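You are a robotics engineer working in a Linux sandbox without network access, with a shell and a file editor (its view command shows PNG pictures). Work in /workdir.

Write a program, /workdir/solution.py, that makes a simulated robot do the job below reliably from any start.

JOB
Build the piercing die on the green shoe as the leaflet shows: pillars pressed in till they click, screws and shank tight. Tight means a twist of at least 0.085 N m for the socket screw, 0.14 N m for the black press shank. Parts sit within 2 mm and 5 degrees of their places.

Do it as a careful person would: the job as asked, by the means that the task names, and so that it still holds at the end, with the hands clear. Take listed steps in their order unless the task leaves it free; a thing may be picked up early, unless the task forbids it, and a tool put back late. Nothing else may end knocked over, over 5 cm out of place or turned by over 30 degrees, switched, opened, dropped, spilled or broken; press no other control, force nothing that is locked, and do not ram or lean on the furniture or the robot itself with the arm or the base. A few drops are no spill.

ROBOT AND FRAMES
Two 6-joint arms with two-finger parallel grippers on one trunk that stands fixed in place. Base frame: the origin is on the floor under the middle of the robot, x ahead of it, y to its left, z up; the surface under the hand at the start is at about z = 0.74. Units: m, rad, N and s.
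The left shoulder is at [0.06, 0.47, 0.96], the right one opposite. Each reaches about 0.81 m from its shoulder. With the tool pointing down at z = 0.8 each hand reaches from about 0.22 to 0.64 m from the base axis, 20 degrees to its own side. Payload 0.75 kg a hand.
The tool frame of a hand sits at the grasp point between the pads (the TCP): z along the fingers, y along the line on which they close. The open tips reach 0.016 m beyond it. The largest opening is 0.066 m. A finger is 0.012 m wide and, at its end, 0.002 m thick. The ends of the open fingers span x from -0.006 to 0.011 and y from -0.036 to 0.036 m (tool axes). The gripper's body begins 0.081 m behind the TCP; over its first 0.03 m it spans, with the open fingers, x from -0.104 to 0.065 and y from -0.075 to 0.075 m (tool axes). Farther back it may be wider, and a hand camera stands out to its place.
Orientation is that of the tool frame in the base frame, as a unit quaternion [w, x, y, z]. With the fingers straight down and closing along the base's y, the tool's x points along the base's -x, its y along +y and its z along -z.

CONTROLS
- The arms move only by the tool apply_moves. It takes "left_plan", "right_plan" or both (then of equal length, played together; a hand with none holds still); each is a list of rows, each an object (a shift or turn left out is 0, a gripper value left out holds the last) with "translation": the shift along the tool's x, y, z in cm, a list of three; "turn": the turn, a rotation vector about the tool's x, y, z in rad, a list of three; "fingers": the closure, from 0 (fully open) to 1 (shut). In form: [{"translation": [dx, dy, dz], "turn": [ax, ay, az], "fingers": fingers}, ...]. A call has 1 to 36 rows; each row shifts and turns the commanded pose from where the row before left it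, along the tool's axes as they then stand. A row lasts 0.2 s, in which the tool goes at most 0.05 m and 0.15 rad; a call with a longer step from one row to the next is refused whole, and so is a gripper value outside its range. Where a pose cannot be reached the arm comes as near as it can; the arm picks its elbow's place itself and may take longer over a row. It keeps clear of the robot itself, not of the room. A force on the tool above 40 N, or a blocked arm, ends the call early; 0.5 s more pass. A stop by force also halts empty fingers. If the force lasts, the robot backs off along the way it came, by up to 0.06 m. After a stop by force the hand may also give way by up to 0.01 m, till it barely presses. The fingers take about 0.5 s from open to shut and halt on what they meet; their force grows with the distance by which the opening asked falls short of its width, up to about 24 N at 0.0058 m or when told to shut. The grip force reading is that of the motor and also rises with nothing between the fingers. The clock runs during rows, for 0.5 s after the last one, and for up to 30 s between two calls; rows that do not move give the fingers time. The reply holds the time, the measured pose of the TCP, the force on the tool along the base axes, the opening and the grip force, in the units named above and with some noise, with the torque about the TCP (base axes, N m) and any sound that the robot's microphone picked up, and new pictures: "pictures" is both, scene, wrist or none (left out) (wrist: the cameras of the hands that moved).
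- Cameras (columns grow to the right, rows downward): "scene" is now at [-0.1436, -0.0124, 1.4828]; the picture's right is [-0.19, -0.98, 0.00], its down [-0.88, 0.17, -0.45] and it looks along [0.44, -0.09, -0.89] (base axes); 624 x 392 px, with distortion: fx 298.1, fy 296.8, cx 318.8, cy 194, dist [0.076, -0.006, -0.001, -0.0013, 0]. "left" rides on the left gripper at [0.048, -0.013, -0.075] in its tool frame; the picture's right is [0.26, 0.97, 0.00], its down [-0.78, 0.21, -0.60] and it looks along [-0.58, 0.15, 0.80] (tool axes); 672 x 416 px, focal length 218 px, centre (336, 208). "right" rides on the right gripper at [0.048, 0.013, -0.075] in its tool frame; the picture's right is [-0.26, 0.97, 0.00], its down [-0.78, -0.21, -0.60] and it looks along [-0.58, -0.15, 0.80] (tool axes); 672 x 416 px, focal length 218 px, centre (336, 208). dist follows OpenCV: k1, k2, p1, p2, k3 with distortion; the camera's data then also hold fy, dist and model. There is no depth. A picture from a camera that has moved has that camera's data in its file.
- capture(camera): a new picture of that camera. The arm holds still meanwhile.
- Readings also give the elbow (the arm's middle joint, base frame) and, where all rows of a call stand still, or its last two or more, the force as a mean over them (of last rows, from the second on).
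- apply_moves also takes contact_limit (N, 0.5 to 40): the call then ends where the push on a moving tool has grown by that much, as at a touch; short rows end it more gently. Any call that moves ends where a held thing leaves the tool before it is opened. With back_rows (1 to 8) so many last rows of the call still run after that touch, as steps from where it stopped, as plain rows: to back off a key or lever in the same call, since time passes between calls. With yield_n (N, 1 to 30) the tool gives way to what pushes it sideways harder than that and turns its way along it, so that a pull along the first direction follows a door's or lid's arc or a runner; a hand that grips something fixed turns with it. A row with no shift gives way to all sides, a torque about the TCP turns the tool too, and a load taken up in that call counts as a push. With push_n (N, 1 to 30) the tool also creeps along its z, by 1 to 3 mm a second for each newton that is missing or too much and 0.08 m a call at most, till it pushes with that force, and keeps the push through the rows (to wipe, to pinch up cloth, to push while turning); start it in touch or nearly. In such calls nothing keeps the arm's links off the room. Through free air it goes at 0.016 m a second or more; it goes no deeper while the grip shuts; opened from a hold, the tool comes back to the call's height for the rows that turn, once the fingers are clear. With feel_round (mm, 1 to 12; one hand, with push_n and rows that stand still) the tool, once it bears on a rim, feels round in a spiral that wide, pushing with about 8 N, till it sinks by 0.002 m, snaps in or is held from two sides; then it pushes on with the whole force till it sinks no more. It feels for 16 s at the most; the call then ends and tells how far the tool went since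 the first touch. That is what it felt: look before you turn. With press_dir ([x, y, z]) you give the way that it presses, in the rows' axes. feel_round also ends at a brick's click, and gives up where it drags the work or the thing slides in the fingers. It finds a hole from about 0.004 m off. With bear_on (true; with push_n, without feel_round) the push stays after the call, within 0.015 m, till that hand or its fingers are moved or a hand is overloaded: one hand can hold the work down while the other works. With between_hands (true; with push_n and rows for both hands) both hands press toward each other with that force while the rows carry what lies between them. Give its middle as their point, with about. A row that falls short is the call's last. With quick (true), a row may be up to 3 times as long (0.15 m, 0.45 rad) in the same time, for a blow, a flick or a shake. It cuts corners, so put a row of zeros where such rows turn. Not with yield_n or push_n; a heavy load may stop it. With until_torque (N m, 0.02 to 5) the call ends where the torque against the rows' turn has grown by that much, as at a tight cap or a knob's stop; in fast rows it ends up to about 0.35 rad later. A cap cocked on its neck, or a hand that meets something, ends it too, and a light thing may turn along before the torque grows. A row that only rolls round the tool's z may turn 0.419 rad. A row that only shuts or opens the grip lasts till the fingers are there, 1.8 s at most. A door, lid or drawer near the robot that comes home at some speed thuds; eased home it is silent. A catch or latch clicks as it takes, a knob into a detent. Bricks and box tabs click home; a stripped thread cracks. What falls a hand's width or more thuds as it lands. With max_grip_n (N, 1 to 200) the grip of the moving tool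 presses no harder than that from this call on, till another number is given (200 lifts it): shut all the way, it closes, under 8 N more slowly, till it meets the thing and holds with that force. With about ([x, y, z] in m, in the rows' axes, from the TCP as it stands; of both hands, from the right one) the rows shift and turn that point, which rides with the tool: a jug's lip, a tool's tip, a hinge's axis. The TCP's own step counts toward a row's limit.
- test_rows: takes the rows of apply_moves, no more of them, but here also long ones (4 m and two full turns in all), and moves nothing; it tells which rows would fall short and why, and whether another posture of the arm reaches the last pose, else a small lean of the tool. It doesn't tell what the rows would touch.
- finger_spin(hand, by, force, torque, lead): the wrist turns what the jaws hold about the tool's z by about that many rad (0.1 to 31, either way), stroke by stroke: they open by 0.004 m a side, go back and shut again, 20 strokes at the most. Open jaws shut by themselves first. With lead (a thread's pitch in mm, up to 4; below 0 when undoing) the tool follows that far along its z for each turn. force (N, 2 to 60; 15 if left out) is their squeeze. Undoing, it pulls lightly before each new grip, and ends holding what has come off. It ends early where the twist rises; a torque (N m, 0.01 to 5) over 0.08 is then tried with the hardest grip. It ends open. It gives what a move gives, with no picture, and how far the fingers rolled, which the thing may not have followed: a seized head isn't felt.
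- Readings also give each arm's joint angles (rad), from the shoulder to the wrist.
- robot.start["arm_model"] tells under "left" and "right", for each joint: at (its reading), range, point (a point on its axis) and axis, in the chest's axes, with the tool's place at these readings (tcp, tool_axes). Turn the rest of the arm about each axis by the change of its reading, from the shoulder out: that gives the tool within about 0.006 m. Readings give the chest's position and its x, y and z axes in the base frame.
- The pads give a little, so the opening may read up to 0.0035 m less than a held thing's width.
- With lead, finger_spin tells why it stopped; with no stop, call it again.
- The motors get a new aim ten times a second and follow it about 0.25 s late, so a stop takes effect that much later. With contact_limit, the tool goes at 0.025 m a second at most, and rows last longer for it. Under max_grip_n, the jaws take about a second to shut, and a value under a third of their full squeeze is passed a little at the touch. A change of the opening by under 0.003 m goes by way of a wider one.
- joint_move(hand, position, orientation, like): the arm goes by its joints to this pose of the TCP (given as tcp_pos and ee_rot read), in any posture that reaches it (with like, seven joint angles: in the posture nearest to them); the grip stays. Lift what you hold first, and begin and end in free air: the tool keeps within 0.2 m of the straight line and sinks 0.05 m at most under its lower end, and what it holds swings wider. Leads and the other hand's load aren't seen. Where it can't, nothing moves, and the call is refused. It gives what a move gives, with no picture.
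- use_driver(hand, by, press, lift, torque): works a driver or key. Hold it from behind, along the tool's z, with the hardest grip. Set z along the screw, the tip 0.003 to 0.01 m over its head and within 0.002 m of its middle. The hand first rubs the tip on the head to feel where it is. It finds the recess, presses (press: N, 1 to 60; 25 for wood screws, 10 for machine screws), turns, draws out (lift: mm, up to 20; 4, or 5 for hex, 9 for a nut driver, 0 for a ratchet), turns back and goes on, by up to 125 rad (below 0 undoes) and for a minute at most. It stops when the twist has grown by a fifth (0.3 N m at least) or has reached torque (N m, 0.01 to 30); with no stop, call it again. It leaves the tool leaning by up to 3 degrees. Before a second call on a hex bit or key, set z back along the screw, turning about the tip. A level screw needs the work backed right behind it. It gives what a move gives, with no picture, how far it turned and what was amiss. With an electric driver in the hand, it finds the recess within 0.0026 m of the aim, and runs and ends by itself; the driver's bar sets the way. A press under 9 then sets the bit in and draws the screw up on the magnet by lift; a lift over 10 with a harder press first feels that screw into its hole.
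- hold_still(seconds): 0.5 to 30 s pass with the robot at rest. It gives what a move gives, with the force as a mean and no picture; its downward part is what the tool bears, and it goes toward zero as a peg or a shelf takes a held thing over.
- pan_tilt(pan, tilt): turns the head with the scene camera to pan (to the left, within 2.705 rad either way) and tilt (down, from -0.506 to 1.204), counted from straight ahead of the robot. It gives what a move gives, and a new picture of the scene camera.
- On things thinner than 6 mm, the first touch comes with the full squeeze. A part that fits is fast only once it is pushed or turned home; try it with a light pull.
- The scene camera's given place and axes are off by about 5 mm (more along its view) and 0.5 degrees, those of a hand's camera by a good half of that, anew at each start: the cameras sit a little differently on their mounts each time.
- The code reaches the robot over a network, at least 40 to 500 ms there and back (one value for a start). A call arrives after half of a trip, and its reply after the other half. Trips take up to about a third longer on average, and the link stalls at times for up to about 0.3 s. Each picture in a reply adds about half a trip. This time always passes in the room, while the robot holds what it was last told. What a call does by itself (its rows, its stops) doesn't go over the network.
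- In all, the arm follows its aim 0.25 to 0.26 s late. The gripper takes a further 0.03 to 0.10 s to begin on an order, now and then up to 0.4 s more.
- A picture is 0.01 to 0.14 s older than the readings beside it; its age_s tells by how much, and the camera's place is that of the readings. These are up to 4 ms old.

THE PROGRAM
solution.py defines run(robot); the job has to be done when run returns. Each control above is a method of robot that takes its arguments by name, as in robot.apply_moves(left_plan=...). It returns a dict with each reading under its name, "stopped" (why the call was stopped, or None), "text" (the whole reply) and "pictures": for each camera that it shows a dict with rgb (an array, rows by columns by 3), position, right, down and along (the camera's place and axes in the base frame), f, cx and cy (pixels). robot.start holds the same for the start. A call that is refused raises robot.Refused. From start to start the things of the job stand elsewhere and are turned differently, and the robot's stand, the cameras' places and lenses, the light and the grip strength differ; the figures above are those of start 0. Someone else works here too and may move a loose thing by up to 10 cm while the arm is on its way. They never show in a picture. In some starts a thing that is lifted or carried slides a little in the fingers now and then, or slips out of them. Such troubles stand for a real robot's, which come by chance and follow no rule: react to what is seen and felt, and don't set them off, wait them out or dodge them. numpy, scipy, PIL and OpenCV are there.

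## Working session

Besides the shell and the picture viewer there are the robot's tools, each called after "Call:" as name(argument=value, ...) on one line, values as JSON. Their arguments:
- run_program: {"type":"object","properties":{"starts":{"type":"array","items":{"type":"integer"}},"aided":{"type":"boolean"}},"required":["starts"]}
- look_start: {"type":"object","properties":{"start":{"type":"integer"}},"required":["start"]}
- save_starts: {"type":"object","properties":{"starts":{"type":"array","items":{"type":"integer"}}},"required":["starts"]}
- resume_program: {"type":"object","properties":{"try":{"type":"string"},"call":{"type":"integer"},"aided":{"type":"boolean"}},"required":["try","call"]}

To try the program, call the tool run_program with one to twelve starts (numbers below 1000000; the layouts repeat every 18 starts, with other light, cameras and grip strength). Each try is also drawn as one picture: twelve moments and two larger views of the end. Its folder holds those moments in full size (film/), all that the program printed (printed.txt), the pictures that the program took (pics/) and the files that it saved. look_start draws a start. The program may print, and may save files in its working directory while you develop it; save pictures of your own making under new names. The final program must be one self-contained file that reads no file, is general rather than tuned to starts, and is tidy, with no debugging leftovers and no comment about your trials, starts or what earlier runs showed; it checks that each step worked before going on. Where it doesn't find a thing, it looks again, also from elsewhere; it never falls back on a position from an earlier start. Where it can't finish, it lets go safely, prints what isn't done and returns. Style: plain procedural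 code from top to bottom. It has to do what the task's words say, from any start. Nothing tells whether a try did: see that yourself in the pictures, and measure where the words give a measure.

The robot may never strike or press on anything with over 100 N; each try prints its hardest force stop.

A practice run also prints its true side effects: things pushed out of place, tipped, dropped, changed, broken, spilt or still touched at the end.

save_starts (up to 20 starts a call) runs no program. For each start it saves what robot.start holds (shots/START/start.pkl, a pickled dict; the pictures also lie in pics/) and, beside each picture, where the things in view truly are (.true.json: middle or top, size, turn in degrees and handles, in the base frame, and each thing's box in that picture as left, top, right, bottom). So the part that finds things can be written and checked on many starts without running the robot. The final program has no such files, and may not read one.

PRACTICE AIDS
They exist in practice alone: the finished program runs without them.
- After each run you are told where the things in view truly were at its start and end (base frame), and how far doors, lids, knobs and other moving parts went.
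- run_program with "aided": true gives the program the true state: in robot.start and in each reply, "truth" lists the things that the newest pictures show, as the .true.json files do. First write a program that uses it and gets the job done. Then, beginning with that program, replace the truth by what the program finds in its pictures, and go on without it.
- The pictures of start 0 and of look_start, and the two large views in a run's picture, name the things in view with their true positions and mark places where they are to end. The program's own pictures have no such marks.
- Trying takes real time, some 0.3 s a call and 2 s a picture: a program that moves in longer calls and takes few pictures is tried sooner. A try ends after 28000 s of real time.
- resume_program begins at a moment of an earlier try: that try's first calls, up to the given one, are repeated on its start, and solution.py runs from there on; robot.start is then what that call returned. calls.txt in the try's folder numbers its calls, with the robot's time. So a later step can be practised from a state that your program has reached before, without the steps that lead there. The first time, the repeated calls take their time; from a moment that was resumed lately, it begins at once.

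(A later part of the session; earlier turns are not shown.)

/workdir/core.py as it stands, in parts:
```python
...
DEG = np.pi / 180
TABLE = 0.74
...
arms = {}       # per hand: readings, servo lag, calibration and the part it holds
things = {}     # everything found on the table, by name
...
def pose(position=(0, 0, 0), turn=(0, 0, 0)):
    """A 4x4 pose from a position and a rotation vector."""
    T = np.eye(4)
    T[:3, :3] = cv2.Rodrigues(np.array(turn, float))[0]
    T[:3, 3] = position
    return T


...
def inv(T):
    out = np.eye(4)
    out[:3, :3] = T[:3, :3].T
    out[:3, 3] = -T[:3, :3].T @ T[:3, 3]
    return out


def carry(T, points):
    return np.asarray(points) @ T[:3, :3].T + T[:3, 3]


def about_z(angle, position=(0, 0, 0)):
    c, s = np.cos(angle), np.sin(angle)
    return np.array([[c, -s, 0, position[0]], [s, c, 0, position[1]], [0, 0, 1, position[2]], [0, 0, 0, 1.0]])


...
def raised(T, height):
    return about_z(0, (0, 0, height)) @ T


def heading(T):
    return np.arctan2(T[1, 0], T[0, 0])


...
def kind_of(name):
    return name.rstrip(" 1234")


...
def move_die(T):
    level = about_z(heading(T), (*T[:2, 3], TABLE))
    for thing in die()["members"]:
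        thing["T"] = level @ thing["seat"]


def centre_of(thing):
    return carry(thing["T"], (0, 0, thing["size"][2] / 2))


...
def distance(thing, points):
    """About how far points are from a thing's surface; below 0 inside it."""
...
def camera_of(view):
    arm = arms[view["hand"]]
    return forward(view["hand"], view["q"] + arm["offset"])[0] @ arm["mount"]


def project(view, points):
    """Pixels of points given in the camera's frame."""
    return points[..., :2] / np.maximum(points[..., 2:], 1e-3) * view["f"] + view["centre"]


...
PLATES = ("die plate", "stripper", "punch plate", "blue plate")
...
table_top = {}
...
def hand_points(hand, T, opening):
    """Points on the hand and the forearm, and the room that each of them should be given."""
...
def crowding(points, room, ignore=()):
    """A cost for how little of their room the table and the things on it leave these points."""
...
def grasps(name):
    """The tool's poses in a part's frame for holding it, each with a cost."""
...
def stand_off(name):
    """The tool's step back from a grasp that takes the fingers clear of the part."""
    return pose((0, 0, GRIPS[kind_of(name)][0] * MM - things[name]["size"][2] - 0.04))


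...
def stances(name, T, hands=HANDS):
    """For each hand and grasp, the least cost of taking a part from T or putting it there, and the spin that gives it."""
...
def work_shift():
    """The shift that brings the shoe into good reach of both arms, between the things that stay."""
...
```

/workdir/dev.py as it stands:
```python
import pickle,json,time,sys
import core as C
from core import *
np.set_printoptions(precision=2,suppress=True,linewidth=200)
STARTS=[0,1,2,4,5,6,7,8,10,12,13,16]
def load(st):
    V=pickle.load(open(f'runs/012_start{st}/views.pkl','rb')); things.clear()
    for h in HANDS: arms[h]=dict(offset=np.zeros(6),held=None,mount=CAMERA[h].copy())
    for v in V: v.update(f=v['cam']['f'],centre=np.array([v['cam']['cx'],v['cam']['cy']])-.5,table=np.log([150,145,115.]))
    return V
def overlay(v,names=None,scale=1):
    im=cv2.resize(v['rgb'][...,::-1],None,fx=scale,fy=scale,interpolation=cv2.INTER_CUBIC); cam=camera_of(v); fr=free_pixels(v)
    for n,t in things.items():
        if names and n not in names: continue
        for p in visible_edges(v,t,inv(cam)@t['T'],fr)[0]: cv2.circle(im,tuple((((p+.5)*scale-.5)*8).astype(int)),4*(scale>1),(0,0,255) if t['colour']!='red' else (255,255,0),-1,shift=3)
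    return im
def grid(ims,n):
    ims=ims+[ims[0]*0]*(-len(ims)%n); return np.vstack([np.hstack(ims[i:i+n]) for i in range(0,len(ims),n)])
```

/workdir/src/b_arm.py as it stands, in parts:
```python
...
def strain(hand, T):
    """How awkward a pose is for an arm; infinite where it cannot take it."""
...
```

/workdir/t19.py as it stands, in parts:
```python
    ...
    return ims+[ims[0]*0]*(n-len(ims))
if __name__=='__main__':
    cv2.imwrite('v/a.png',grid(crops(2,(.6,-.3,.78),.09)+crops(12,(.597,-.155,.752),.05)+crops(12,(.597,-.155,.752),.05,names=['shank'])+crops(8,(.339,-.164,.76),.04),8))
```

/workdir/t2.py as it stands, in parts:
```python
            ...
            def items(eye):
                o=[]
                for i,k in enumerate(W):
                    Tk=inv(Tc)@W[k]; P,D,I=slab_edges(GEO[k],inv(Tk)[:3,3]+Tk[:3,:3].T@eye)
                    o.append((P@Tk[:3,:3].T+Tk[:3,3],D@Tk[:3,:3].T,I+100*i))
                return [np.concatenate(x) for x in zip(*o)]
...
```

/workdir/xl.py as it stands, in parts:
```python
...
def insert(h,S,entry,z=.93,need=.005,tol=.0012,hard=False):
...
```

```bash
cd /workdir; wc runs/030*/out.txt; head -190 runs/030_start7/out.txt | cut -c1-190
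```

```text
  506  7078 37438 runs/030_start13/out.txt
  429  5676 30280 runs/030_start7/out.txt
  935 12754 67718 total
   2    4  survey 0
  30  115  == STATE mapped
  30  115  shoe [403.  53. 751.] 
  30  115  leaflet [684.  -4. 873.] 
  30  115  rack [503. 289. 760.] 
  30  115  block [ 451. -234.  755.] 
  30  115  spring 1 [287.  93. 763.] 
  30  115  spring 2 [219. 255. 763.] 
  30  115  shank [488. -22. 764.] 
  30  115  screw 1 [ 522. -335.  757.] 
  30  115  screw 2 [461. -76. 757.] 
  30  115  draw_near
  30  115   bring spring 1
  30  115    pick_up spring 1 left c0.0 lean 0 spare
  33  154     fit spring 1 s0.95 n101 [ 0.3 -0.6 -0.5 -0.  -0.   0. ] true-belief [-4.9 -1.8  0.7] z[0.74, 0.786] tilt 0 yaw -173.0
  33  154      = settle 2.7
  35  158     draw_out left [286.8  92.8 739.3]
  36  160       = move [ -39.1 -115.8   19. ] tilt 0.3 F[-1. -0. -8.] tz-0.01 o24.9
  37  160     fit spring 1 s0.93 n85 [ 1.6 -1.3 -0.4 -0.3 -0.  -0. ] true-belief [-5.2 -1.1  1. ] z[0.76, 0.806] tilt 1 yaw -173.0
  37  160    set_down left [420.  502.7 740. ] False
  40  169     fit spring 1 s0.91 n84 [-0.1  0.  -0.1 -0.1  0.4  0. ] true-belief [-4.  -3.7  2.7] z[0.763, 0.809] tilt 0 yaw -108.0
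  40  169     feed left [420.  502.7 740. ] 0.0
  43  172       = trim  [-448.8   20.7    1.1] tilt 0.8 F[0. 0. 4.] tz0.03 o24.9
  44  174       = dip 5.1 [-448.9   18.7   -2.7] tilt 0.4 F[-0.  2.  8.] tz-0.02 o24.9
  44  174      = feed -2.7
  48  180     fit spring 1 s0.88 n101 [-0.1 -1.3 -0.6  0.1 -0.7  0. ] true-belief [-2.6 -3.4  0.6] z[0.74, 0.786] tilt 0 yaw -109.0
  51  188   fit die s0.88 n336 [-0.3 -0.3  0.4  0.  -0.1  0.1] true-belief [-4.2 -2.7 11. ] z[0.74, 0.784] tilt 0 yaw -90.0
  58  205   fit die s0.80 n358 [-0.1 -0.5  0.2  0.1  0.  -0.2] true-belief [-3.9 -2.4 11. ] z[0.74, 0.784] tilt 0 yaw -90.0
  61  210   slide_die  [-0.1 -0.   0. ] 0
  71  231    fit die s0.89 n312 [ 0.2  0.1 -0.3  0.1 -0.  -0.9] true-belief [-3.7 -2.1 11. ] z[0.74, 0.784] tilt 0 yaw -91.0
  71  231    fit die s0.86 n363 [ 0.  -0.3 -0.2  0.1  0.  -0. ] true-belief [-3.9 -2.3 11. ] z[0.74, 0.784] tilt 0 yaw -91.0
  71  231  == STATE step 0 die plate
  71  231  bring die plate [ 0.  0. 22.] 0.0
  71  231   pick_up die plate left c0.8 lean -5
  76  246    fit die plate s0.94 n252 [-0.4 -0.6  0.2 -0.   0.  -0.1] true-belief [-2.7 -1.4 -0.7] z[0.76, 0.771] tilt 0 yaw -94.0
  79  252    draw_out left [288.7 297.4 760.2]
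  80  254      = move [-272.7  -61.4   38.7] tilt 0.3 F[ -1.   2. -16.] tz-0.05 o55.8
  81  255    fit die plate s0.91 n298 [-0.2 -0.3 -0.3 -0.1 -0.2 -0.1] true-belief [-2.5 -1.7  0.4] z[0.779, 0.79] tilt 0 yaw -94.0
  81  255   set_down left [ 0.  0. 22.] True
  84  264    fit die plate s0.88 n300 [-0.  -0.   0.1 -0.4  0.   0.1] true-belief [-4.3 -2.7 -0.7] z[0.802, 0.814] tilt 0 yaw -91.0
  84  264    fit die s0.97 n43 [ 0.2 -0.3  0.  -0.  -0.   0.1] true-belief [-3.9 -2.  11. ] z[0.74, 0.784] tilt 0 yaw -91.0
  84  264    feed left [347.1  23.7 762. ] 21.5
  86  267      = trim  [ 1.8  0.8 49. ] tilt 0.3 F[-8. 11. -4.] tz0.00 o55.8
  87  268      = dip 9.5 [ 1.3  0.2 44.8] tilt 0.3 F[-6. 10.  3.] tz0.03 o55.8
  88  273      = stir 2.0 2.5 [-1.3 -0.9 40.5] tilt 0.8 F[-8. 11. -5.] tz0.01 o55.8
  89  274      = dip 4.0 [-1.2 -0.7 38.4] tilt 0.9 F[-6. 10. -2.] tz-0.02 o55.8
  90  275      = move [-1.2 -0.7 26.1] tilt 0.8 F[-4.  6. -1.] tz0.01 o55.8
  91  276      = move [-0.5  0.  23.1] tilt 0.6 F[ 0. -1.  6.] tz0.03 o55.8
  91  276     = feed 1.1
  95  281    fit die s0.92 n238 [-0.1 -0.  -0.  -0.   0.  -0. ] true-belief [-4.1 -1.7 11. ] z[0.74, 0.784] tilt 0 yaw -91.0
  95  281    fit die plate s0.95 n240 [ 0.1  0.7  0.8  0.1 -0.1 -0. ] true-belief [-4.1 -2.4 -1.3] z[0.762, 0.773] tilt 0 yaw -91.0
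  95  281    = off_seat 0.8
  95  281  == STATE step 1 stripper
  95  281  bring stripper [ 0.  0. 33.] 0.0
  95  281   pick_up stripper left c0.3 lean 0
  98  289    fit stripper s0.87 n255 [-0.4  0.   0.  -0.   0.1 -0.1] true-belief [-3.6 -2.4 -0. ] z[0.76, 0.77] tilt 0 yaw -94.0
 101  294    draw_out left [388.6 291.4 760. ]
 102  296      = move [-268.    39.2   40.3] tilt 0.3 F[ -2.   1. -14.] tz-0.06 o55.8
 103  297    fit stripper s0.85 n305 [-0.4 -1.1 -0.2 -0.  -0.   0. ] true-belief [-2.7 -1.9  0.6] z[0.78, 0.791] tilt 0 yaw -94.0
 103  297   set_down left [ 0.  0. 33.] True
 106  304    fit stripper s0.82 n305 [-0.  -0.   0.   0.   0.1 -0. ] true-belief [-4.8 -1.5 -0.4] z[0.805, 0.815] tilt 0 yaw -91.0
 106  304    fit die s0.98 n44 [ 0.3  0.2 -0.   0.   0.  -0. ] true-belief [-4.1 -1.7 11. ] z[0.74, 0.784] tilt 0 yaw -91.0
 106  304    feed left [347.3  23.9 773. ] 10.5
 107  306      = trim  [ 0.6  0.3 45.9] tilt 0.2 F[-0. -1.  0.] tz-0.01 o55.8
 108  308      = dip 6.4 [-0.6 -0.9 40.2] tilt 0.4 F[-7.  9. -0.] tz0.05 o55.8
 109  309      = dip 4.0 [-0.5 -1.  38.8] tilt 0.5 F[ 0. -1.  1.] tz0.01 o55.8
 110  314      = stir 2.0 2.5 [-0.6 -0.9 35.6] tilt 0.6 F[-3.  4. -2.] tz0.01 o55.8
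 111  315      = move [ 0.1 -0.1 33.8] tilt 0.4 F[ 4. -8.  8.] tz0.03 o55.8
 111  315     = feed 0.8
 115  320    fit die s0.91 n200 [-0.2 -0.2 -0.1 -0.  -0.   0.1] true-belief [-4.3 -1.9 11. ] z[0.74, 0.784] tilt 0 yaw -91.0
 115  320    fit stripper s0.85 n261 [ 0.1  0.9  1.   0.   0.1 -0. ] true-belief [-4.2 -2.5 -1. ] z[0.773, 0.783] tilt 0 yaw -91.0
 115  320    = off_seat 1.0
 115  320  == STATE step 2 screw
 115  320  bring screw 2 [-57.  21.  15.] 6.0
 115  320   pick_up screw 2 right c0.6 lean 20
 121  347    fit screw 2 s0.88 n59 [-0.8  0.3 -0.1  0.  -0.   0. ] true-belief [-5.2 -2.7  0.3] z[0.74, 0.774] tilt 0 yaw -104.0
 121  347     = settle 2.3
 126  355    draw_out right [460.2 -75.3 739.7]
 127  357      = move [ 98.2 115.3  16.6] tilt 0.4 F[ 2.  1. -8.] tz-0.04 o8.7
 128  358    fit screw 2 s0.90 n44 [ 0.7  1.2 -0.5  0.2 -1.9 -0. ] true-belief [-5.1 -4.5  0.9] z[0.758, 0.792] tilt 1 yaw -104.0
 128  358   set_down right [-57.  21.  21.] True
 131  364    fit screw 2 s0.92 n45 [-0.1 -0.2  0.2  0.1 -0.1 -0. ] true-belief [-4.  -3.1  2. ] z[0.805, 0.839] tilt 2 yaw -103.0
 131  364    fit die s0.88 n260 [-0.4  0.5 -0.3 -0.1  0.   0. ] true-belief [-4.1 -1.6 11. ] z[0.74, 0.784] tilt 0 yaw -91.0
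 131  364    feed right [368.3  80.9 761. ] 21.5
 134  367      = trim  [-56.5  20.3  43.2] tilt 0.1 F[ -9. -17.   1.] tz0.04 o8.7
 135  369      = dip 4.7 [-55.5  19.7  41.5] tilt 0.3 F[ -9. -17.   5.] tz0.01 o8.7
 136  373      = stir 2.0 2.5 [-57.6  20.2  40.9] tilt 0.5 F[0. 0. 5.] tz-0.02 o8.6
 137  374      = dip 4.0 [-57.7  20.3  40.8] tilt 0.5 F[0. 1. 8.] tz-0.02 o8.6
 138  380      = stir 3.0 2.5 [-57.1  20.4  38.6] tilt 0.5 F[3. 7. 8.] tz0.01 o8.3
 139  382      = dip 4.0 [-57.3  20.6  38.5] tilt 0.4 F[5. 8. 9.] tz0.01 o8.3
 140  389      = stir 4.0 2.5 [-54.3  19.   29.8] tilt 1.3 F[-3. -5.  3.] tz-0.02 o8.3
 141  390      = move [-55.9  18.3  24.4] tilt 0.8 F[1. 5. 7.] tz0.06 o8.3
 142  391      = move [-55.9  18.5  23.4] tilt 1.0 F[ -8. -15.   4.] tz0.04 o8.3
 144  400      = stir 5.0 8.5 [-56.7  20.7  19.9] tilt 1.2 F[ -5. -10.   6.] tz-0.03 o8.3
 145  402      = move [-55.   19.8  19.6] tilt 1.4 F[14. 24. -3.] tz0.05 o8.3
 145  402     = feed -1.4
 149  408    fit die s0.81 n370 [-0.2 -0.3 -0.3  0.  -0.  -0. ] true-belief [-3.7 -2.2 11. ] z[0.74, 0.784] tilt 0 yaw -91.0
 149  408    fit screw 2 s0.39 n34 [-0.3  0.2 -0.4 -0.5  0.1  0. ] true-belief [-3.2 14.4 -1. ] z[0.759, 0.795] tilt 36 yaw -69.0
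screw 2 is not seen where it was put
 149  408   look_for screw 2  0
 149  408    survey 0
not seen: screw 2
 180  530   look_for screw 2  1
 180  530    survey 1
not seen: screw 2
 208  648   look_for screw 2  2
 208  648    survey 2
no hand can get at screw 2
 238  774   look_for screw 2  0
 238  774    survey 0
 266  902   pick_up screw 2 left c0.0 lean 0
 269  917    fit screw 2 s0.58 n32 [ 0.3 -1.4  0.   0.   0.   0. ] true-belief [-2.2 10.7  0.2] z[0.759, 0.795] tilt 36 yaw -69.0
 269  917     = settle 2.3
 274  925    draw_out left [367.3  83.9 759.8]
 275  927      = move [-59.4  19.   44.8] tilt 1.4 F[-1.  2. -8.] tz-0.03 o9.5
 276  928      = move [-59.4  19.2  61.3] tilt 1.5 F[-1.  1. -8.] tz-0.01 o9.5
 277  929    fit screw 2 s0.49 n56 [-4.4  1.9 -1.6 -0.9  2.9  0. ] true-belief [1.1 9.3 1.8] z[0.801, 0.837] tilt 38 yaw -75.0
 277  929   set_down left [-57.  21.  21.] True
 280  933    fit screw 2 s0.40 n58 [-3.4  1.8 -0.7 -0.3  3.1  0.1] true-belief [1.1 9.4 1.9] z[0.804, 0.84] tilt 39 yaw -74.0
 280  933    fit screw 2 s0.48 n57 [-8.6  6.9 -8.3 -0.8 -5.8  0. ] true-belief [1.1 9.4 1.9] z[0.804, 0.84] tilt 39 yaw -74.0
 280  933    fit die s0.77 n334 [-0.7 -0.2  0.6  0.1  0.   0.1] true-belief [-4.6 -2.9 11. ] z[0.74, 0.784] tilt 0 yaw -91.0
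 280  933    feed left [368.6  81.5 761. ] 21.5
 282  936      = trim  [-56.8  21.9  44.3] tilt 0.4 F[ 3. -4.  4.] tz-0.01 o9.5
 283  937      = dip 5.8 [-59.3  19.8  38.1] tilt 0.4 F[-1.  2.  4.] tz-0.02 o9.5
 284  938      = dip 4.0 [-58.9  19.3  35.1] tilt 0.5 F[ 3. -2.  3.] tz-0.04 o9.5
 285  940      = move [-58.4  19.3  22.2] tilt 0.6 F[ 2. -4.  5.] tz-0.02 o9.5
 285  940     = feed 1.2
 289  945    fit die s0.78 n315 [ 0.2  0.1  0.4  0.1  0.1 -0. ] true-belief [-4.  -2.7 11. ] z[0.74, 0.784] tilt 0 yaw -91.0
 289  945    fit screw 2 s0.65 n30 [-0.   0.9 -5.7 -0.6 -0.9 -0. ] true-belief [-0.7 11.3  4.7] z[0.759, 0.795] tilt 36 yaw -71.0
 289  945    = off_seat 0.3
 289  945  screw_down screw 2 [-57.  21.  15.]
 289  945    = off_seat 0.3
 292  954   fit die s0.71 n338 [-0.3 -0.4  0.8  0.   0.  -0.2] true-belief [-4.1 -2.8 11. ] z[0.74, 0.784] tilt 0 yaw -91.0
 294  957    = dip 2.9 [-58.1  19.6  43.3] tilt 0.3 F[-4.  7.  5.] tz0.02 o18.5
 296  958    = centre_on  [-58.1  19.7  43.3] tilt 0.3 F[-7. 11.  6.] tz-0.02 o18.8
 297  962    = roll 2.60 [-58.2  20.1  43.4] tilt 0.5 F[-6.  7.  5.] tz0.00 o0.0
 297  962    = holds NO 0.0
 298  966    = roll -2.59 [-56.3  16.4  43.3] tilt 0.6 F[-6.  5.  5.] tz-0.07 o18.2
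 300  968    = centre_on  [-57.2  19.5  43.8] tilt 0.9 F[ 1. -3.  7.] tz-0.01 o18.6
 301  974    = roll 2.60 [-59.3  21.7  43.2] tilt 1.0 F[ 1. -1.  6.] tz0.04 o0.0
 301  974    = holds NO 0.0
 302  979    = roll -2.59 [-58.8  17.7  43.7] tilt 1.3 F[-5.  5.  9.] tz-0.14 o18.4
 304  980    = centre_on  [-58.1  18.5  43.7] tilt 1.1 F[-1. -0. 10.] tz-0.05 o18.7
 305  985    = roll 2.59 [-58.9  20.1  43.4] tilt 1.3 F[1. 0. 5.] tz-0.07 o0.0
 305  985    = holds NO 0.0
 306  989    = roll -2.58 [-59.8  18.   43.6] tilt 1.4 F[ 3. -4. 11.] tz-0.19 o18.4
 308  991    = centre_on  [-59.4  18.4  43.6] tilt 1.3 F[-2. -1. 11.] tz-0.01 o18.8
 309  993   # apply_moves stopped in row 5 (left hand): the torque grew by the amount asked; the commanded pose is now the measured one []
 309  993    = roll -2.29 [-60.   20.2  43.5] tilt 1.3 F[-4.  5. -0.] tz0.06 o0.2
 309  993    = holds NO 0.2
 310  994    = roll -2.61 [-59.4  21.   43.8] tilt 1.2 F[ 1. -2. -1.] tz-0.04 o18.0
 312  996    = centre_on  [-55.2  22.7  43.6] tilt 1.1 F[  8. -10.  -1.] tz-0.08 o17.7
 313 1000    = roll 2.57 [-54.3  22.7  43.8] tilt 1.3 F[ 4. -6. -1.] tz-0.01 o0.0
 313 1000    = holds NO 0.0
 314 1004    = roll -2.62 [-53.6  22.8  44.1] tilt 1.4 F[ 1. -2. -2.] tz-0.04 o17.8
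 316 1006    = centre_on  [-56.2  22.1  44.3] tilt 1.2 F[-2.  2. -2.] tz-0.04 o17.8
 317 1010    = roll 2.57 [-55.6  22.7  44.1] tilt 1.4 F[ 2. -2. -3.] tz0.04 o0.2
 317 1010    = holds NO 0.2
 318 1014    = roll -2.62 [-54.4  23.6  44.9] tilt 1.6 F[ 4. -5. -2.] tz-0.06 o18.0
 319 1015    = dip 0.9 [-53.2  23.6  44.8] tilt 1.7 F[-2.  2. -2.] tz-0.06 o18.0
 321 1017    = dip 0.9 [-56.9  22.4  45. ] tilt 1.3 F[ 2. -2. -0.] tz0.02 o18.0
 322 1018    = centre_on  [-56.5  21.9  45. ] tilt 1.2 F[ 1. -1. -2.] tz-0.05 o18.0
 323 1022    = roll 2.57 [-56.1  22.9  45.7] tilt 1.4 F[ 4. -5. -1.] tz0.00 o0.1
 323 1022    = holds NO 0.1
 324 1026    = roll -2.62 [-56.   23.4  45.9] tilt 1.5 F[ 5. -5. -1.] tz0.04 o18.2
 325 1028    = dip 1.9 [-56.1  23.7  45.9] tilt 1.6 F[ 3. -4.  0.] tz0.00 o18.2
 327 1030    = dip 2.0 [-55.8  21.8  46.1] tilt 1.1 F[ 0. -1.  1.] tz0.00 o18.2
 328 1031    = centre_on  [-56.1  22.2  45.9] tilt 1.2 F[ 4. -6. -1.] tz0.00 o18.2
 329 1035    = roll 2.57 [-56.   22.6  46.2] tilt 1.3 F[ 1. -1. -2.] tz-0.02 o0.0
 329 1035    = holds NO 0.0
 330 1038    = roll -2.61 [-55.2  23.2  46.8] tilt 1.5 F[ 1. -0. -2.] tz-0.03 o17.8
 331 1040    = dip 2.8 [-55.3  23.7  46.8] tilt 1.6 F[ 4. -5.  2.] tz0.03 o17.8
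 333 1042    = dip 1.8 [-55.6  22.   45.8] tilt 1.3 F[ 3. -4. -1.] tz-0.03 o17.8
 334 1043    = centre_on  [-55.7  21.4  45.9] tilt 1.1 F[-2.  2. -2.] tz-0.01 o17.8
 335 1047    = roll 2.57 [-55.9  23.3  46.8] tilt 1.5 F[-1.  2. -2.] tz0.02 o0.2
 335 1047    = holds NO 0.2
 336 1051    = roll -2.61 [-54.5  23.7  47.3] tilt 1.6 F[ 2. -3. -1.] tz0.01 o18.1
 337 1052    = dip 3.3 [-53.9  24.6  47.3] tilt 2.0 F[ 4. -4.  0.] tz0.00 o18.1
 339 1054    = dip 3.2 [-54.8  22.3  47.3] tilt 1.3 F[ 0. -2.  0.] tz0.03 o18.1
 340 1055    = centre_on  [-56.5  23.   47.5] tilt 1.5 F[ 0.  1. -4.] tz0.01 o18.1
 341 1060    = roll 2.58 [-55.3  24.   48.1] tilt 1.7 F[ 2. -2. -2.] tz0.06 o0.0
 341 1060    = holds NO 0.0
 342 1064    = roll -2.61 [-54.6  24.   48.1] tilt 1.7 F[ 4. -3. -2.] tz0.03 o18.2
 343 1065    = dip 4.1 [-53.8  25.1  48.3] tilt 2.1 F[ 3. -4.  0.] tz0.00 o18.2
 345 1067    = dip 4.1 [-54.9  21.9  48.3] tilt 1.2 F[-1. -0. -0.] tz-0.03 o18.2
 346 1068    = centre_on  [-56.4  22.4  48.3] tilt 1.3 F[ 0.  0. -2.] tz0.02 o18.2
 347 1072    = roll 2.57 [-56.2  23.4  48.8] tilt 1.7 F[-1.  3. -2.] tz0.00 o0.1
 347 1072    = holds NO 0.1
 348 1076    = roll -2.61 [-55.6  24.1  49.2] tilt 1.7 F[ 1. -2. -2.] tz0.02 o17.8
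 349 1077    = dip 5.2 [-54.8  24.   49.3] tilt 1.8 F[ 4. -5.  1.] tz-0.08 o17.8
```

```bash
cd /workdir; grep -n "STATE\|^[a-zS]\|look_for\|END" runs/030_start13/out.txt | cut -c1-120 | head -40; awk '/STATE step 2/{f=1} f' runs/030_start13/out.txt | head -60 | cut -c1-150; echo; tail -22 runs/030_start7/out.txt | cut -c1-170
```

```text
2:  30  128  == STATE mapped
32:  72  261  == STATE step 0 die plate
53:  96  318  == STATE step 1 stripper
72: 117  360  == STATE step 2 screw
497:Stopped: screw 2 does not get tight. Not done: screw, screw, pillar, pillar, spring, spring, punch plate, punch, pun
498: 469 1298  == STATE end
506: 519 1492  END cpu 52
 117  360  == STATE step 2 screw
 117  360  bring screw 2 [-57.  21.  15.] 6.0
 117  360   pick_up screw 2 right c0.5 lean 20
 123  389    fit screw 2 s0.73 n61 [-1.8  0.3 -0.1  0.  -0.   0. ] true-belief [3.8 4.1 0.1] z[0.74, 0.774] tilt 0 yaw 116.0
 123  389     = settle 2.5
 125  394    draw_out right [ 581.3 -144.1  739.9]
 126  396      = move [168.2 230.8  16.8] tilt 0.1 F[ 3.  2. -7.] tz-0.03 o8.7
 127  397    fit screw 2 s0.93 n48 [ 1.7  1.  -0.7 -0.2 -1.8  0. ] true-belief [1.8 3.6 0.2] z[0.757, 0.791] tilt 0 yaw 116.0
 127  397   set_down right [-57.  21.  21.] True
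 130  404    fit screw 2 s0.68 n47 [ 0.3  0.1 -0.4 -0.4  0.3  0. ] true-belief [1.4 1.7 0.5] z[0.802, 0.836] tilt 2 yaw 145.0
 130  404    fit die s0.84 n265 [ 0.   0.1  0.4 -0.1  0.1  0.1] true-belief [ 2.8  2.7 11. ] z[0.74, 0.784] tilt 0 yaw -89.0
 130  404    feed right [369.5  78.6 761. ] 21.5
 131  407      = trim  [-56.9  20.8  43.5] tilt 0.3 F[4. 5. 4.] tz0.04 o8.7
 132  408      = dip 5.0 [-58.3  21.8  42. ] tilt 0.3 F[ 3.  5. 10.] tz0.01 o8.7
 133  413      = stir 2.0 2.5 [-57.7  21.6  37.4] tilt 0.3 F[4. 6. 5.] tz0.06 o8.7
 134  415      = move [-57.1  21.4  22.1] tilt 0.3 F[3. 5. 4.] tz-0.06 o8.7
 134  415     = feed 1.1
 138  422    fit die s0.84 n361 [-0.   0.3  0.5 -0.1  0.1 -0.1] true-belief [ 2.8  2.7 11. ] z[0.74, 0.784] tilt 0 yaw -89.0
 138  422    fit screw 2 s0.68 n36 [ 0.   0.1 -0.1 -0.1  0.1  0. ] true-belief [2.5 3.  0.1] z[0.761, 0.795] tilt 0 yaw 150.0
 138  422    = off_seat 5.9
 138  422  screw_down screw 2 [-57.  21.  15.]
 138  422    = off_seat 5.9
 144  445   fit die s0.70 n353 [ 0.1  0.7 -0.2  0.1 -0.  -0. ] true-belief [ 2.8  2.4 11. ] z[0.74, 0.784] tilt 0 yaw -89.0
 146  449    = dip 2.5 [-58.6  20.4  46.3] tilt 0.3 F[-4.  6.  2.] tz0.02 o17.6
 148  452    = centre_on  [-58.5  20.   44.9] tilt 0.4 F[-8. 10.  3.] tz-0.04 o17.6
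 149  457   # apply_moves stopped in row 16 (left hand): the torque grew by the amount asked; the commanded pose is now the measured one []
 149  457    = roll 2.05 [-56.6  19.8  44.2] tilt 0.2 F[ 1. -1. -1.] tz0.02 o8.7
 150  461    = roll -2.60 [-56.3  19.9  44.3] tilt 0.1 F[ 4. -6. -0.] tz-0.06 o17.7
 152  464    = dip 10.3 [-52.5  22.5  57.8] tilt 1.1 F[-9. 11.  3.] tz0.04 o17.7
 154  466    = dip 10.5 [-56.3  21.9  58. ] tilt 0.6 F[-6.  8.  1.] tz-0.01 o17.7
 155  468    = centre_on  [-56.   20.3  58.4] tilt 0.2 F[-4.  3. -1.] tz-0.03 o17.7
 156  472    = roll 2.59 [-55.8  21.4  59.1] tilt 0.3 F[ 1. -1. -2.] tz0.00 o0.0
 156  472    = holds NO 0.0
 157  476    = roll -2.59 [-55.7  20.9  59.5] tilt 0.1 F[ 5. -6.  0.] tz-0.01 o18.0
 158  477    = dip 12.3 [-55.8  21.4  59.3] tilt 0.2 F[ 1. -1.  4.] tz0.01 o18.0
 160  480    = dip 11.4 [-56.5  21.2  58.3] tilt 0.3 F[ 2. -2.  4.] tz0.00 o18.0
 160  480    = centre_on  [-56.5  21.2  58.3] tilt 0.3 F[ 2. -2.  4.] tz0.00 o18.0
 161  484    = roll 2.59 [-57.1  20.4  57.4] tilt 0.4 F[-1.  2. -4.] tz0.03 o0.2
 161  484    = holds NO 0.2
 162  488    = roll -2.59 [-57.   20.4  58.1] tilt 0.4 F[ 1. -0. -2.] tz-0.04 o17.7
 163  490    = dip 10.9 [-56.9  20.9  58. ] tilt 0.3 F[ 1. -1.  4.] tz0.00 o17.7
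 164  492    = dip 10.8 [-57.   20.7  57.8] tilt 0.3 F[-2.  2.  4.] tz0.04 o17.7
 164  492    = centre_on  [-57.   20.7  57.8] tilt 0.3 F[-2.  2.  4.] tz0.04 o17.7
 165  497    = roll 2.59 [-56.6  21.5  57.4] tilt 0.3 F[  8. -10.  -1.] tz0.05 o0.2
 165  497    = holds NO 0.2
 166  501    = roll -2.60 [-57.4  21.3  57.8] tilt 0.4 F[ 0.  0. -1.] tz0.03 o18.1
 167  503    = dip 10.6 [-56.2  21.8  57.9] tilt 0.4 F[ 1. -0.  3.] tz0.03 o18.1
 169  506    = dip 10.7 [-56.2  20.5  57.9] tilt 0.1 F[-5.  6.  2.] tz0.01 o18.1
 169  506    = centre_on  [-56.2  20.5  57.9] tilt 0.1 F[-5.  6.  2.] tz0.01 o18.1
 170  512    = roll 2.60 [-56.5  20.3  58.3] tilt 0.3 F[ 1. -2. -1.] tz-0.04 o0.2
 170  512    = holds NO 0.2
 171  516    = roll -2.59 [-56.6  21.1  58.6] tilt 0.3 F[ 2. -2. -0.] tz-0.05 o17.9
 172  518    = dip 11.4 [-56.2  21.2  58.2] tilt 0.2 F[1. 0. 3.] tz0.01 o17.9
 173  519    = dip 11.0 [-56.1  21.   58.1] tilt 0.2 F[ 2. -1.  4.] tz-0.01 o17.9
 173  519    = centre_on  [-56.1  21.   58.1] tilt 0.2 F[ 2. -1.  4.] tz-0.01 o17.9
 174  523    = roll 2.60 [-56.9  20.3  58. ] tilt 0.3 F[ 1. -1. -2.] tz-0.02 o0.0
 174  523    = holds NO 0.0
 175  527    = roll -2.59 [-56.1  20.8  58.6] tilt 0.1 F[ 2. -4. -1.] tz-0.04 o17.8
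 176  529    = dip 11.4 [-55.6  21.5  58.4] tilt 0.3 F[ 3. -2.  5.] tz0.03 o17.8
 178  532    = dip 11.1 [-57.  21.  58.] tilt 0.3 F[-4.  4.  4.] tz-0.01 o17.8

 542 1600    = roll -2.60 [-57.8  20.4  43.7] tilt 1.0 F[-3.  4.  6.] tz-0.05 o18.1
 543 1601    = centre_on  [-57.7  20.4  43.7] tilt 1.0 F[-1.  3.  9.] tz0.01 o18.2
 544 1607    = roll 2.60 [-57.8  21.7  43.3] tilt 1.0 F[ 5. -4.  6.] tz0.04 o0.1
 544 1607    = holds NO 0.1
 545 1611    = roll -2.59 [-59.1  19.7  43.7] tilt 1.2 F[-4.  6.  7.] tz0.00 o17.8
 547 1613    = centre_on  [-58.8  19.9  43.7] tilt 1.2 F[-5.  7.  5.] tz-0.01 o17.7
 548 1618    = roll 2.58 [-59.2  19.8  43.3] tilt 1.3 F[ 4. -4.  7.] tz0.05 o0.1
 548 1618    = holds NO 0.1
 549 1622    = roll -2.60 [-59.1  18.9  43.7] tilt 1.2 F[ 0. -2.  8.] tz-0.09 o18.6
 551 1623    = centre_on  [-58.1  19.6  43.4] tilt 1.1 F[-2.  1.  8.] tz0.02 o18.4
 552 1629    = roll 2.59 [-59.2  20.8  43.4] tilt 1.3 F[-3.  3.  4.] tz-0.04 o0.3
 552 1629    = holds NO 0.3
 553 1633    = roll -2.59 [-59.9  20.2  43.8] tilt 1.4 F[ 1. -0.  9.] tz-0.08 o18.5
 557 1638   fit die s0.78 n339 [ 0.7 -1.4  0.2 -0.  -0.  -0.1] true-belief [-3.8 -3.8 11. ] z[0.74, 0.784] tilt 0 yaw -91.0
 557 1638   fit screw 2 s0.26 n23 [ 0.  -0.1 -1.2 -0.   0.1 -0. ] true-belief [ 1.4 28.  -6. ] z[0.758, 0.773] tilt 85 yaw 99.0
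 557 1638   = screw_down False
Stopped: screw 2 does not get tight. Not done: screw, screw, pillar, pillar, spring, spring, punch plate, punch, punch, punch, punch, blue plate, shank.
 557 1638  == STATE end
 557 1638  let_go
 557 1638  push_back [403.2  52.7 740. ]
Not done: the way of the left arm is blocked.
 565 1667  END cpu 103
```

```bash
cd /workdir; python - <<'E'
import os,glob,time
for r in ('030_start7','030_start13'):
    fs=sorted(glob.glob(f'runs/{r}/views/*.pkl'),key=os.path.getmtime); t0=os.path.getmtime(fs[0])
    calls={int(l.split()[0]):float(l.split()[1]) for l in open(f'runs/{r}/calls.txt') if l.split()[0].isdigit()}
    print(r,time.ctime(t0),[(int(os.path.basename(f)[:-4]),round(calls.get(int(os.path.basename(f)[:-4]),0)),round(os.path.getmtime(f)-t0)) for f in fs[::12]], time.ctime(os.path.getmtime(f'runs/{r}/out.txt')), time.ctime(os.path.getmtime(f'runs/{r}/film.png')))
E
du -sh runs/030_start7; df -h /workdir | tail -1
```

```text
030_start7 Mon Dec 21 23:37:07 2026 [(3, 8, 0), (17, 63, 57), (33, 154, 193), (98, 289, 357), (157, 437, 575), (171, 493, 635), (185, 558, 717), (199, 612, 772), (213, 676, 840), (228, 735, 896), (243, 809, 979), (257, 864, 1033), (292, 954, 1128)] Tue Dec 22 00:19:48 2026 Thu Jan  1 00:00:00 1970
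030_start13 Mon Dec 21 23:37:09 2026 [(3, 9, 0), (17, 70, 60), (33, 170, 202), (99, 326, 375), (354, 1010, 1114), (500, 1408, 1486), (514, 1469, 1545)] Tue Dec 22 00:03:19 2026 Thu Jan  1 00:00:00 1970
112M	runs/030_start7
/dev/vda        252G  2.8G   79G   4% /
```

```bash
cd /workdir; cat > vw.py <<'E'
"""vw.py run:call[:name] ... crops round a thing (default: held part's foot) with and without the model's edges"""
from dev import *
import os
def load_view(run,n):
    v,a,t=pickle.load(open(f'runs/{run}/views/{n}.pkl','rb')); v['rgb']=cv2.imdecode(v['rgb'],1); arms.update(a); things.clear(); things.update(t); return v
if __name__=='__main__':
    ims=[]; half=int(os.environ.get('H',55)); sc=int(os.environ.get('S',4))
    for a in sys.argv[1:]:
        run,n,*name=a.split(':'); v=load_view(run,n); name=name[0].replace('_',' ') if name else arms[v['hand']]['held']
        p=project(v,carry(inv(camera_of(v)),centre_of(things[name]))); x,y=np.clip(p,half,[672-half,416-half]).astype(int)
        raw=cv2.resize(v['rgb'][...,::-1],None,fx=sc,fy=sc,interpolation=cv2.INTER_CUBIC)
        for im in (raw,overlay(v,None,sc))[:int(os.environ.get('O',2))]: ims.append(im[(y-half)*sc:(y+half)*sc,(x-half)*sc:(x+half)*sc])
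    if os.path.exists('v/a.png'): os.remove('v/a.png')
    cv2.imwrite('v/a.png',grid(ims,min(len(ims),int(os.environ.get('N',4)))))
E
H=60 python vw.py 030_start7:131 030_start13:130 030_start13:138:screw_2 030_start7:149:screw_2
```

```text
(no output)
```

View /workdir/v/a.png

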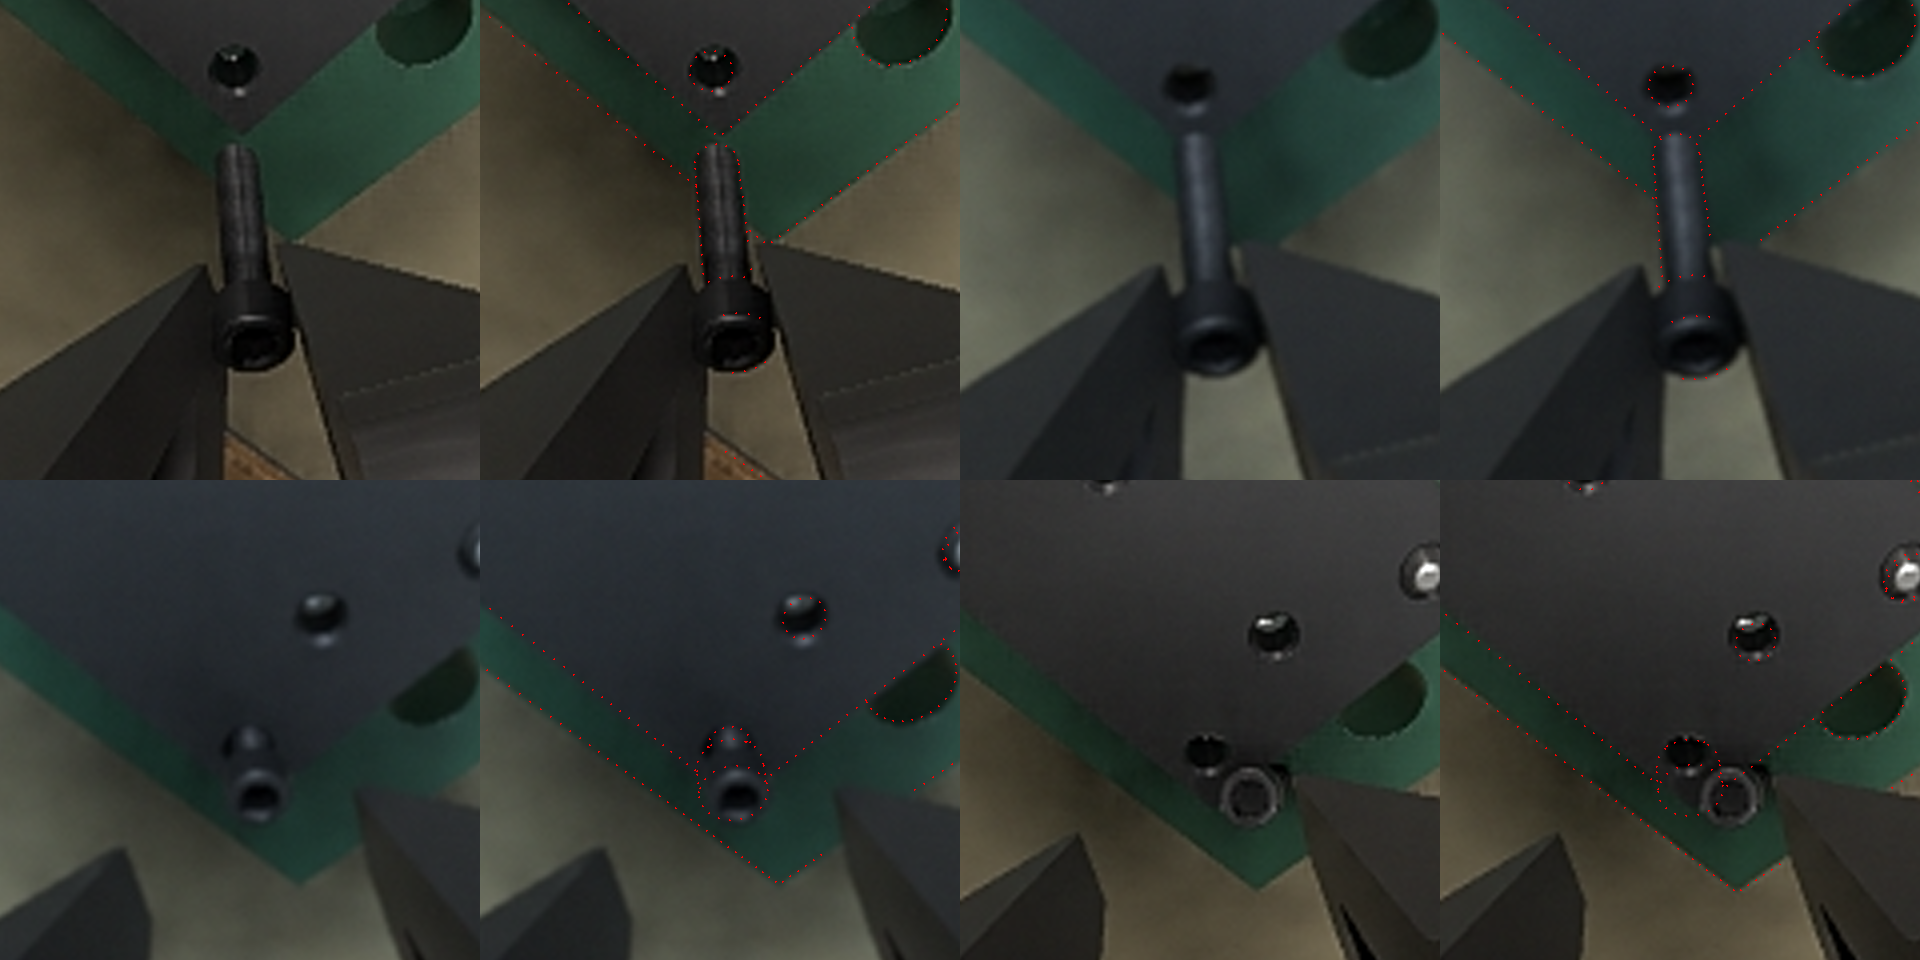

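```bash
cd /workdir; cat > cl.py <<'E'
import pickle,sys,numpy as np
def calls(run):
    f=open(f'/workdir/runs/{run}/calls.pkl','rb'); out={}
    while True:
        try: n,k,kw,r=pickle.load(f)
        except EOFError: return out
        out[n]=(k,kw,r)
if __name__=='__main__':
    np.set_printoptions(precision=3,suppress=True,linewidth=200)
    c=calls(sys.argv[1]); h=sys.argv[2]
    for n in range(int(sys.argv[3]),int(sys.argv[4])+1):
        k,kw,r=c[n]; print(n,k[:5],{a:(len(b) if isinstance(b,list) else b) for a,b in kw.items()},round(r['time_s'],1),r['stopped'],r[h+'_tcp_pos'],np.delete(r[h+'_joint angles'],2),np.round(r[h+'_ft_force']))
E
python cl.py 030_start7 left 557 565; python - <<'E'
import sys; sys.path.insert(0,'/workdir')
from cl import *
c=calls('030_start7'); print(c[560][2].keys())
E
tail -12 runs/030_start7/calls.txt; tail -12 runs/030_start13/out.txt | cut -c1-170
```

```text
557 apply {'left_plan': 1, 'pictures': 'wrist'} 1637.8 None [0.3629, 0.0817, 0.8432] [0.901 0.628 1.374 0.023 1.164 2.594] [ 5. -5. -0.]
558 apply {'left_plan': 29} 1645.3 None [0.2671, 0.1239, 0.8602] [ 1.19   0.152  2.25  -0.965  0.4    1.464] [  4. -10.  -5.]
559 apply {'left_plan': 12} 1647.9 None [0.2708, 0.1261, 0.8005] [ 1.18   0.33   2.283 -1.532  0.325  2.07 ] [1. 2. 4.]
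560 apply {'left_plan': 9} 1650.6 None [0.2656, 0.1279, 0.8495] [ 1.192  0.175  2.258 -0.991  0.394  1.487] [-0.  6.  0.]
561 apply {'left_plan': 11} 1652.6 None [0.2693, 0.128, 0.802] [ 1.183  0.323  2.281 -1.461  0.33   1.991] [ 2. -2.  5.]
562 apply {'left_plan': 10} 1655.4 None [0.2656, 0.1296, 0.851] [ 1.189  0.169  2.258 -0.96   0.4    1.452] [-3. 10.  4.]
563 apply {'left_plan': 12} 1657.6 None [0.2703, 0.1279, 0.8011] [ 1.183  0.326  2.279 -1.47   0.335  1.998] [ 0. -2.  6.]
564 apply {'left_plan': 35} 1665.5 None [0.2452, 0.4729, 1.0281] [-0.038 -0.567  2.196  0.023  1.531 -0.04 ] [ 9. -1.  4.]
565 apply {'left_plan': 3} 1666.7 None [0.2471, 0.4728, 1.0279] [-0.051 -0.56   2.192  0.033  1.529 -0.052] [ 2. -1. -1.]
dict_keys(['stopped', 'time_s', 'left_tcp_pos', 'left_ee_rot', 'left_ft_force', 'left_wrist_torque', 'left_opening', 'left_gripper_force', 'left_joint angles', 'left_elbow', 'right_tcp_pos', 'right_ee_rot', 'right_ft_force', 'right_wrist_torque', 'right_opening', 'right_gripper_force', 'right_joint angles', 'right_elbow', "left joints allow a turn about the tool's z of", 'chest position', 'chest axes', 'head pan, tilt', 'truth'])
554 1634.0 s apply_moves
555 1636.2 s apply_moves
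556 1637.0 s joint_move
557 1637.8 s apply_moves
558 1645.3 s apply_moves
559 1647.9 s apply_moves
560 1650.6 s apply_moves
561 1652.6 s apply_moves
562 1655.4 s apply_moves
563 1657.6 s apply_moves
564 1665.5 s apply_moves
565 1666.7 s apply_moves
 469 1298    = off_seat 0.1
 469 1298   = screw_down False
Stopped: screw 2 does not get tight. Not done: screw, screw, pillar, pillar, spring, spring, punch plate, punch, punch, punch, punch, blue plate, shank.
 469 1298  == STATE end
 469 1298  let_go
 469 1298  push_back [446.2  -3.2 740. ]
 473 1313    = settle 1.8
 476 1325   slide_die  [ 0.1 -0.   0. ] 10.0
 487 1352    fit die s0.47 n411 [-0.3 -0.2  0.4  0.1  0.   2.5] true-belief [ 1.3 26.9 11. ] z[0.74, 0.784] tilt 0 yaw -89.0
 487 1352    fit die s0.54 n396 [ 0.7 14.  -0.4 -0.   0.   2.2] true-belief [ 1.3 26.9 11. ] z[0.74, 0.784] tilt 0 yaw -89.0
 487 1352    survey 0
 519 1492  END cpu 52
```

```bash
cd /workdir; cat > t25.py <<'E'
from dev import *
for st in (2,5):
    a,t,tt=pickle.load(open(f'v/found{st}.pkl','rb')); arms.update(a); things.clear(); things.update(t); table_top.update(tt)
    move_die(pose(work_shift())@things['shoe']['T'])
    for n in list(things):
        if kind_of(n) in PLATES+('screw','spring','pillar','punch'): del things[n]
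    n='shank'; T=things[n]['T']; print(st,{k:(np.round(centre_of(things[k])[:2]*1e3).tolist(),round(heading(things[k]['T'])/DEG)) for k in ('shank','block','post','handle','leaflet')},things['leaflet']['T'][:3,3])
    print(stances(n,T))
    res=[]
    for num,(g,c) in enumerate(grasps(n)):
        lean=np.arctan2(g[0,2],-g[2,2])/DEG
        for s in np.arange(24)*np.pi/12:
            G=T@about_z(s)@g; k=strain('right',G)
            if k<12 and abs(lean)<72:
                pts,room=hand_points('right',G,.041); d={m:distance(o,pts).min()*1e3 for m,o in things.items() if m!=n}; d['table']=(pts[:,2].min()-TABLE)*1e3
                m=min(d,key=d.get); res.append((-min(d[m],12),round(lean),round(heading(G)/DEG),round(k,1),m,round(crowding(pts,room,[n])),[round(crowding(*hand_points('right',P,.041),[n])+min(999,strain('right',P))) for P in (G@stand_off(n),raised(G,.02))]))
    for r in sorted(res)[:8]: print(np.round(r[0],1),*r[1:])
E
python t25.py; H=150 S=2 O=1 python - <<'E'
import cv2,os
a=[cv2.imread(f'/workdir/shots/{s}/pics/000_scene.png') for s in (2,5)]
import numpy as np
if os.path.exists('/workdir/v/a.png'): os.remove('/workdir/v/a.png')
cv2.imwrite('/workdir/v/a.png',np.hstack([cv2.resize(x[40:300,250:560],None,fx=2.5,fy=2.5,interpolation=cv2.INTER_CUBIC) for x in a]))
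E
```

```text
2 {'shank': ([610.0, -307.0], 0), 'block': ([568.0, -183.0], -90), 'post': ([568.0, -290.0], -90), 'handle': ([568.0, -290.0], -90), 'leaflet': ([779.0, -62.0], -91)} [ 0.72 -0.06  0.74]
{}
-2.1 5 -15 2.3 handle 106 [999, 1105]
0.4 -40 105 2.4 post 215 [999, 115]
0.5 5 -30 2.0 handle 109 [1000, 111]
0.6 65 -90 1.3 post 113 [1, 6]
0.6 -40 105 2.4 post 216 [999, 116]
0.7 40 -75 2.5 post 113 [999, 218]
0.7 -35 105 1.6 post 217 [999, 220]
0.7 -30 105 1.3 post 219 [2, 221]
5 {'shank': ([700.0, -333.0], 0), 'block': ([615.0, -290.0], -91), 'post': ([613.0, -397.0], -91), 'handle': ([613.0, -397.0], -90), 'leaflet': ([811.0, -54.0], -97)} [ 0.75 -0.05  0.74]
{}
-5.3 50 135 3.8 block 4 [1, 3]
-4.8 50 135 3.9 block 4 [1, 3]
-2.8 25 165 1.1 handle 105 [4, 2]
-2.5 20 -180 1.6 handle 106 [2, 107]
-0.2 -25 -15 1.5 handle 108 [4, 4]
0.7 25 -180 0.5 handle 109 [3, 106]
0.9 -55 -30 0.9 handle 220 [1, 111]
1.3 -55 -30 1.0 handle 220 [1, 112]
```

View /workdir/v/a.png

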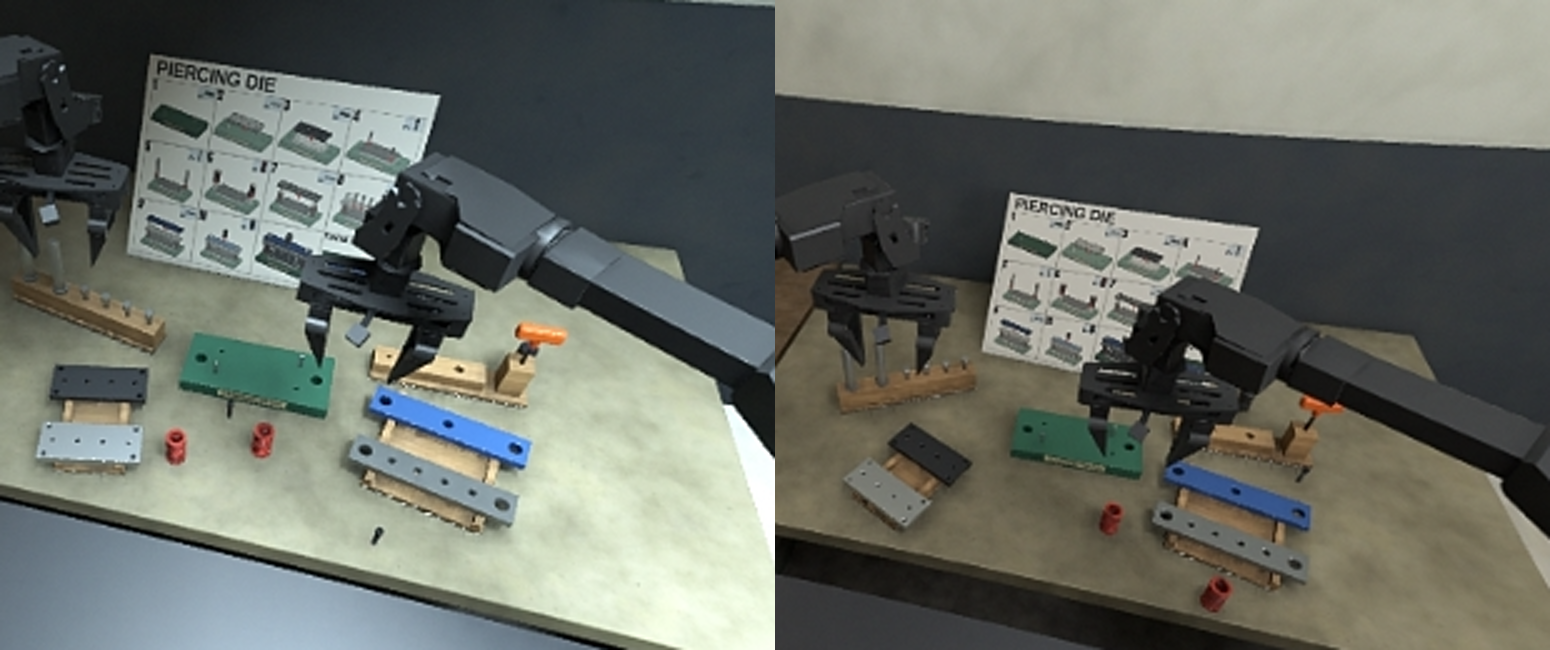

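```bash
cd /workdir; ls runs/030_start7/views | sort -n | sed -n '25,45p' | tr '\n' ' '; H=48 S=6 N=3 O=1 python vw.py 030_start7:121:screw_2 030_start7:128 030_start7:131 030_start7:84:punch_1 030_start7:98:punch_2 030_start7:121:shank
```

```text
33.pkl 37.pkl 40.pkl 48.pkl 51.pkl 58.pkl 70.pkl 71.pkl 76.pkl 81.pkl 84.pkl 95.pkl 98.pkl 103.pkl 106.pkl 115.pkl 121.pkl 128.pkl 131.pkl 149.pkl 153.pkl 
```

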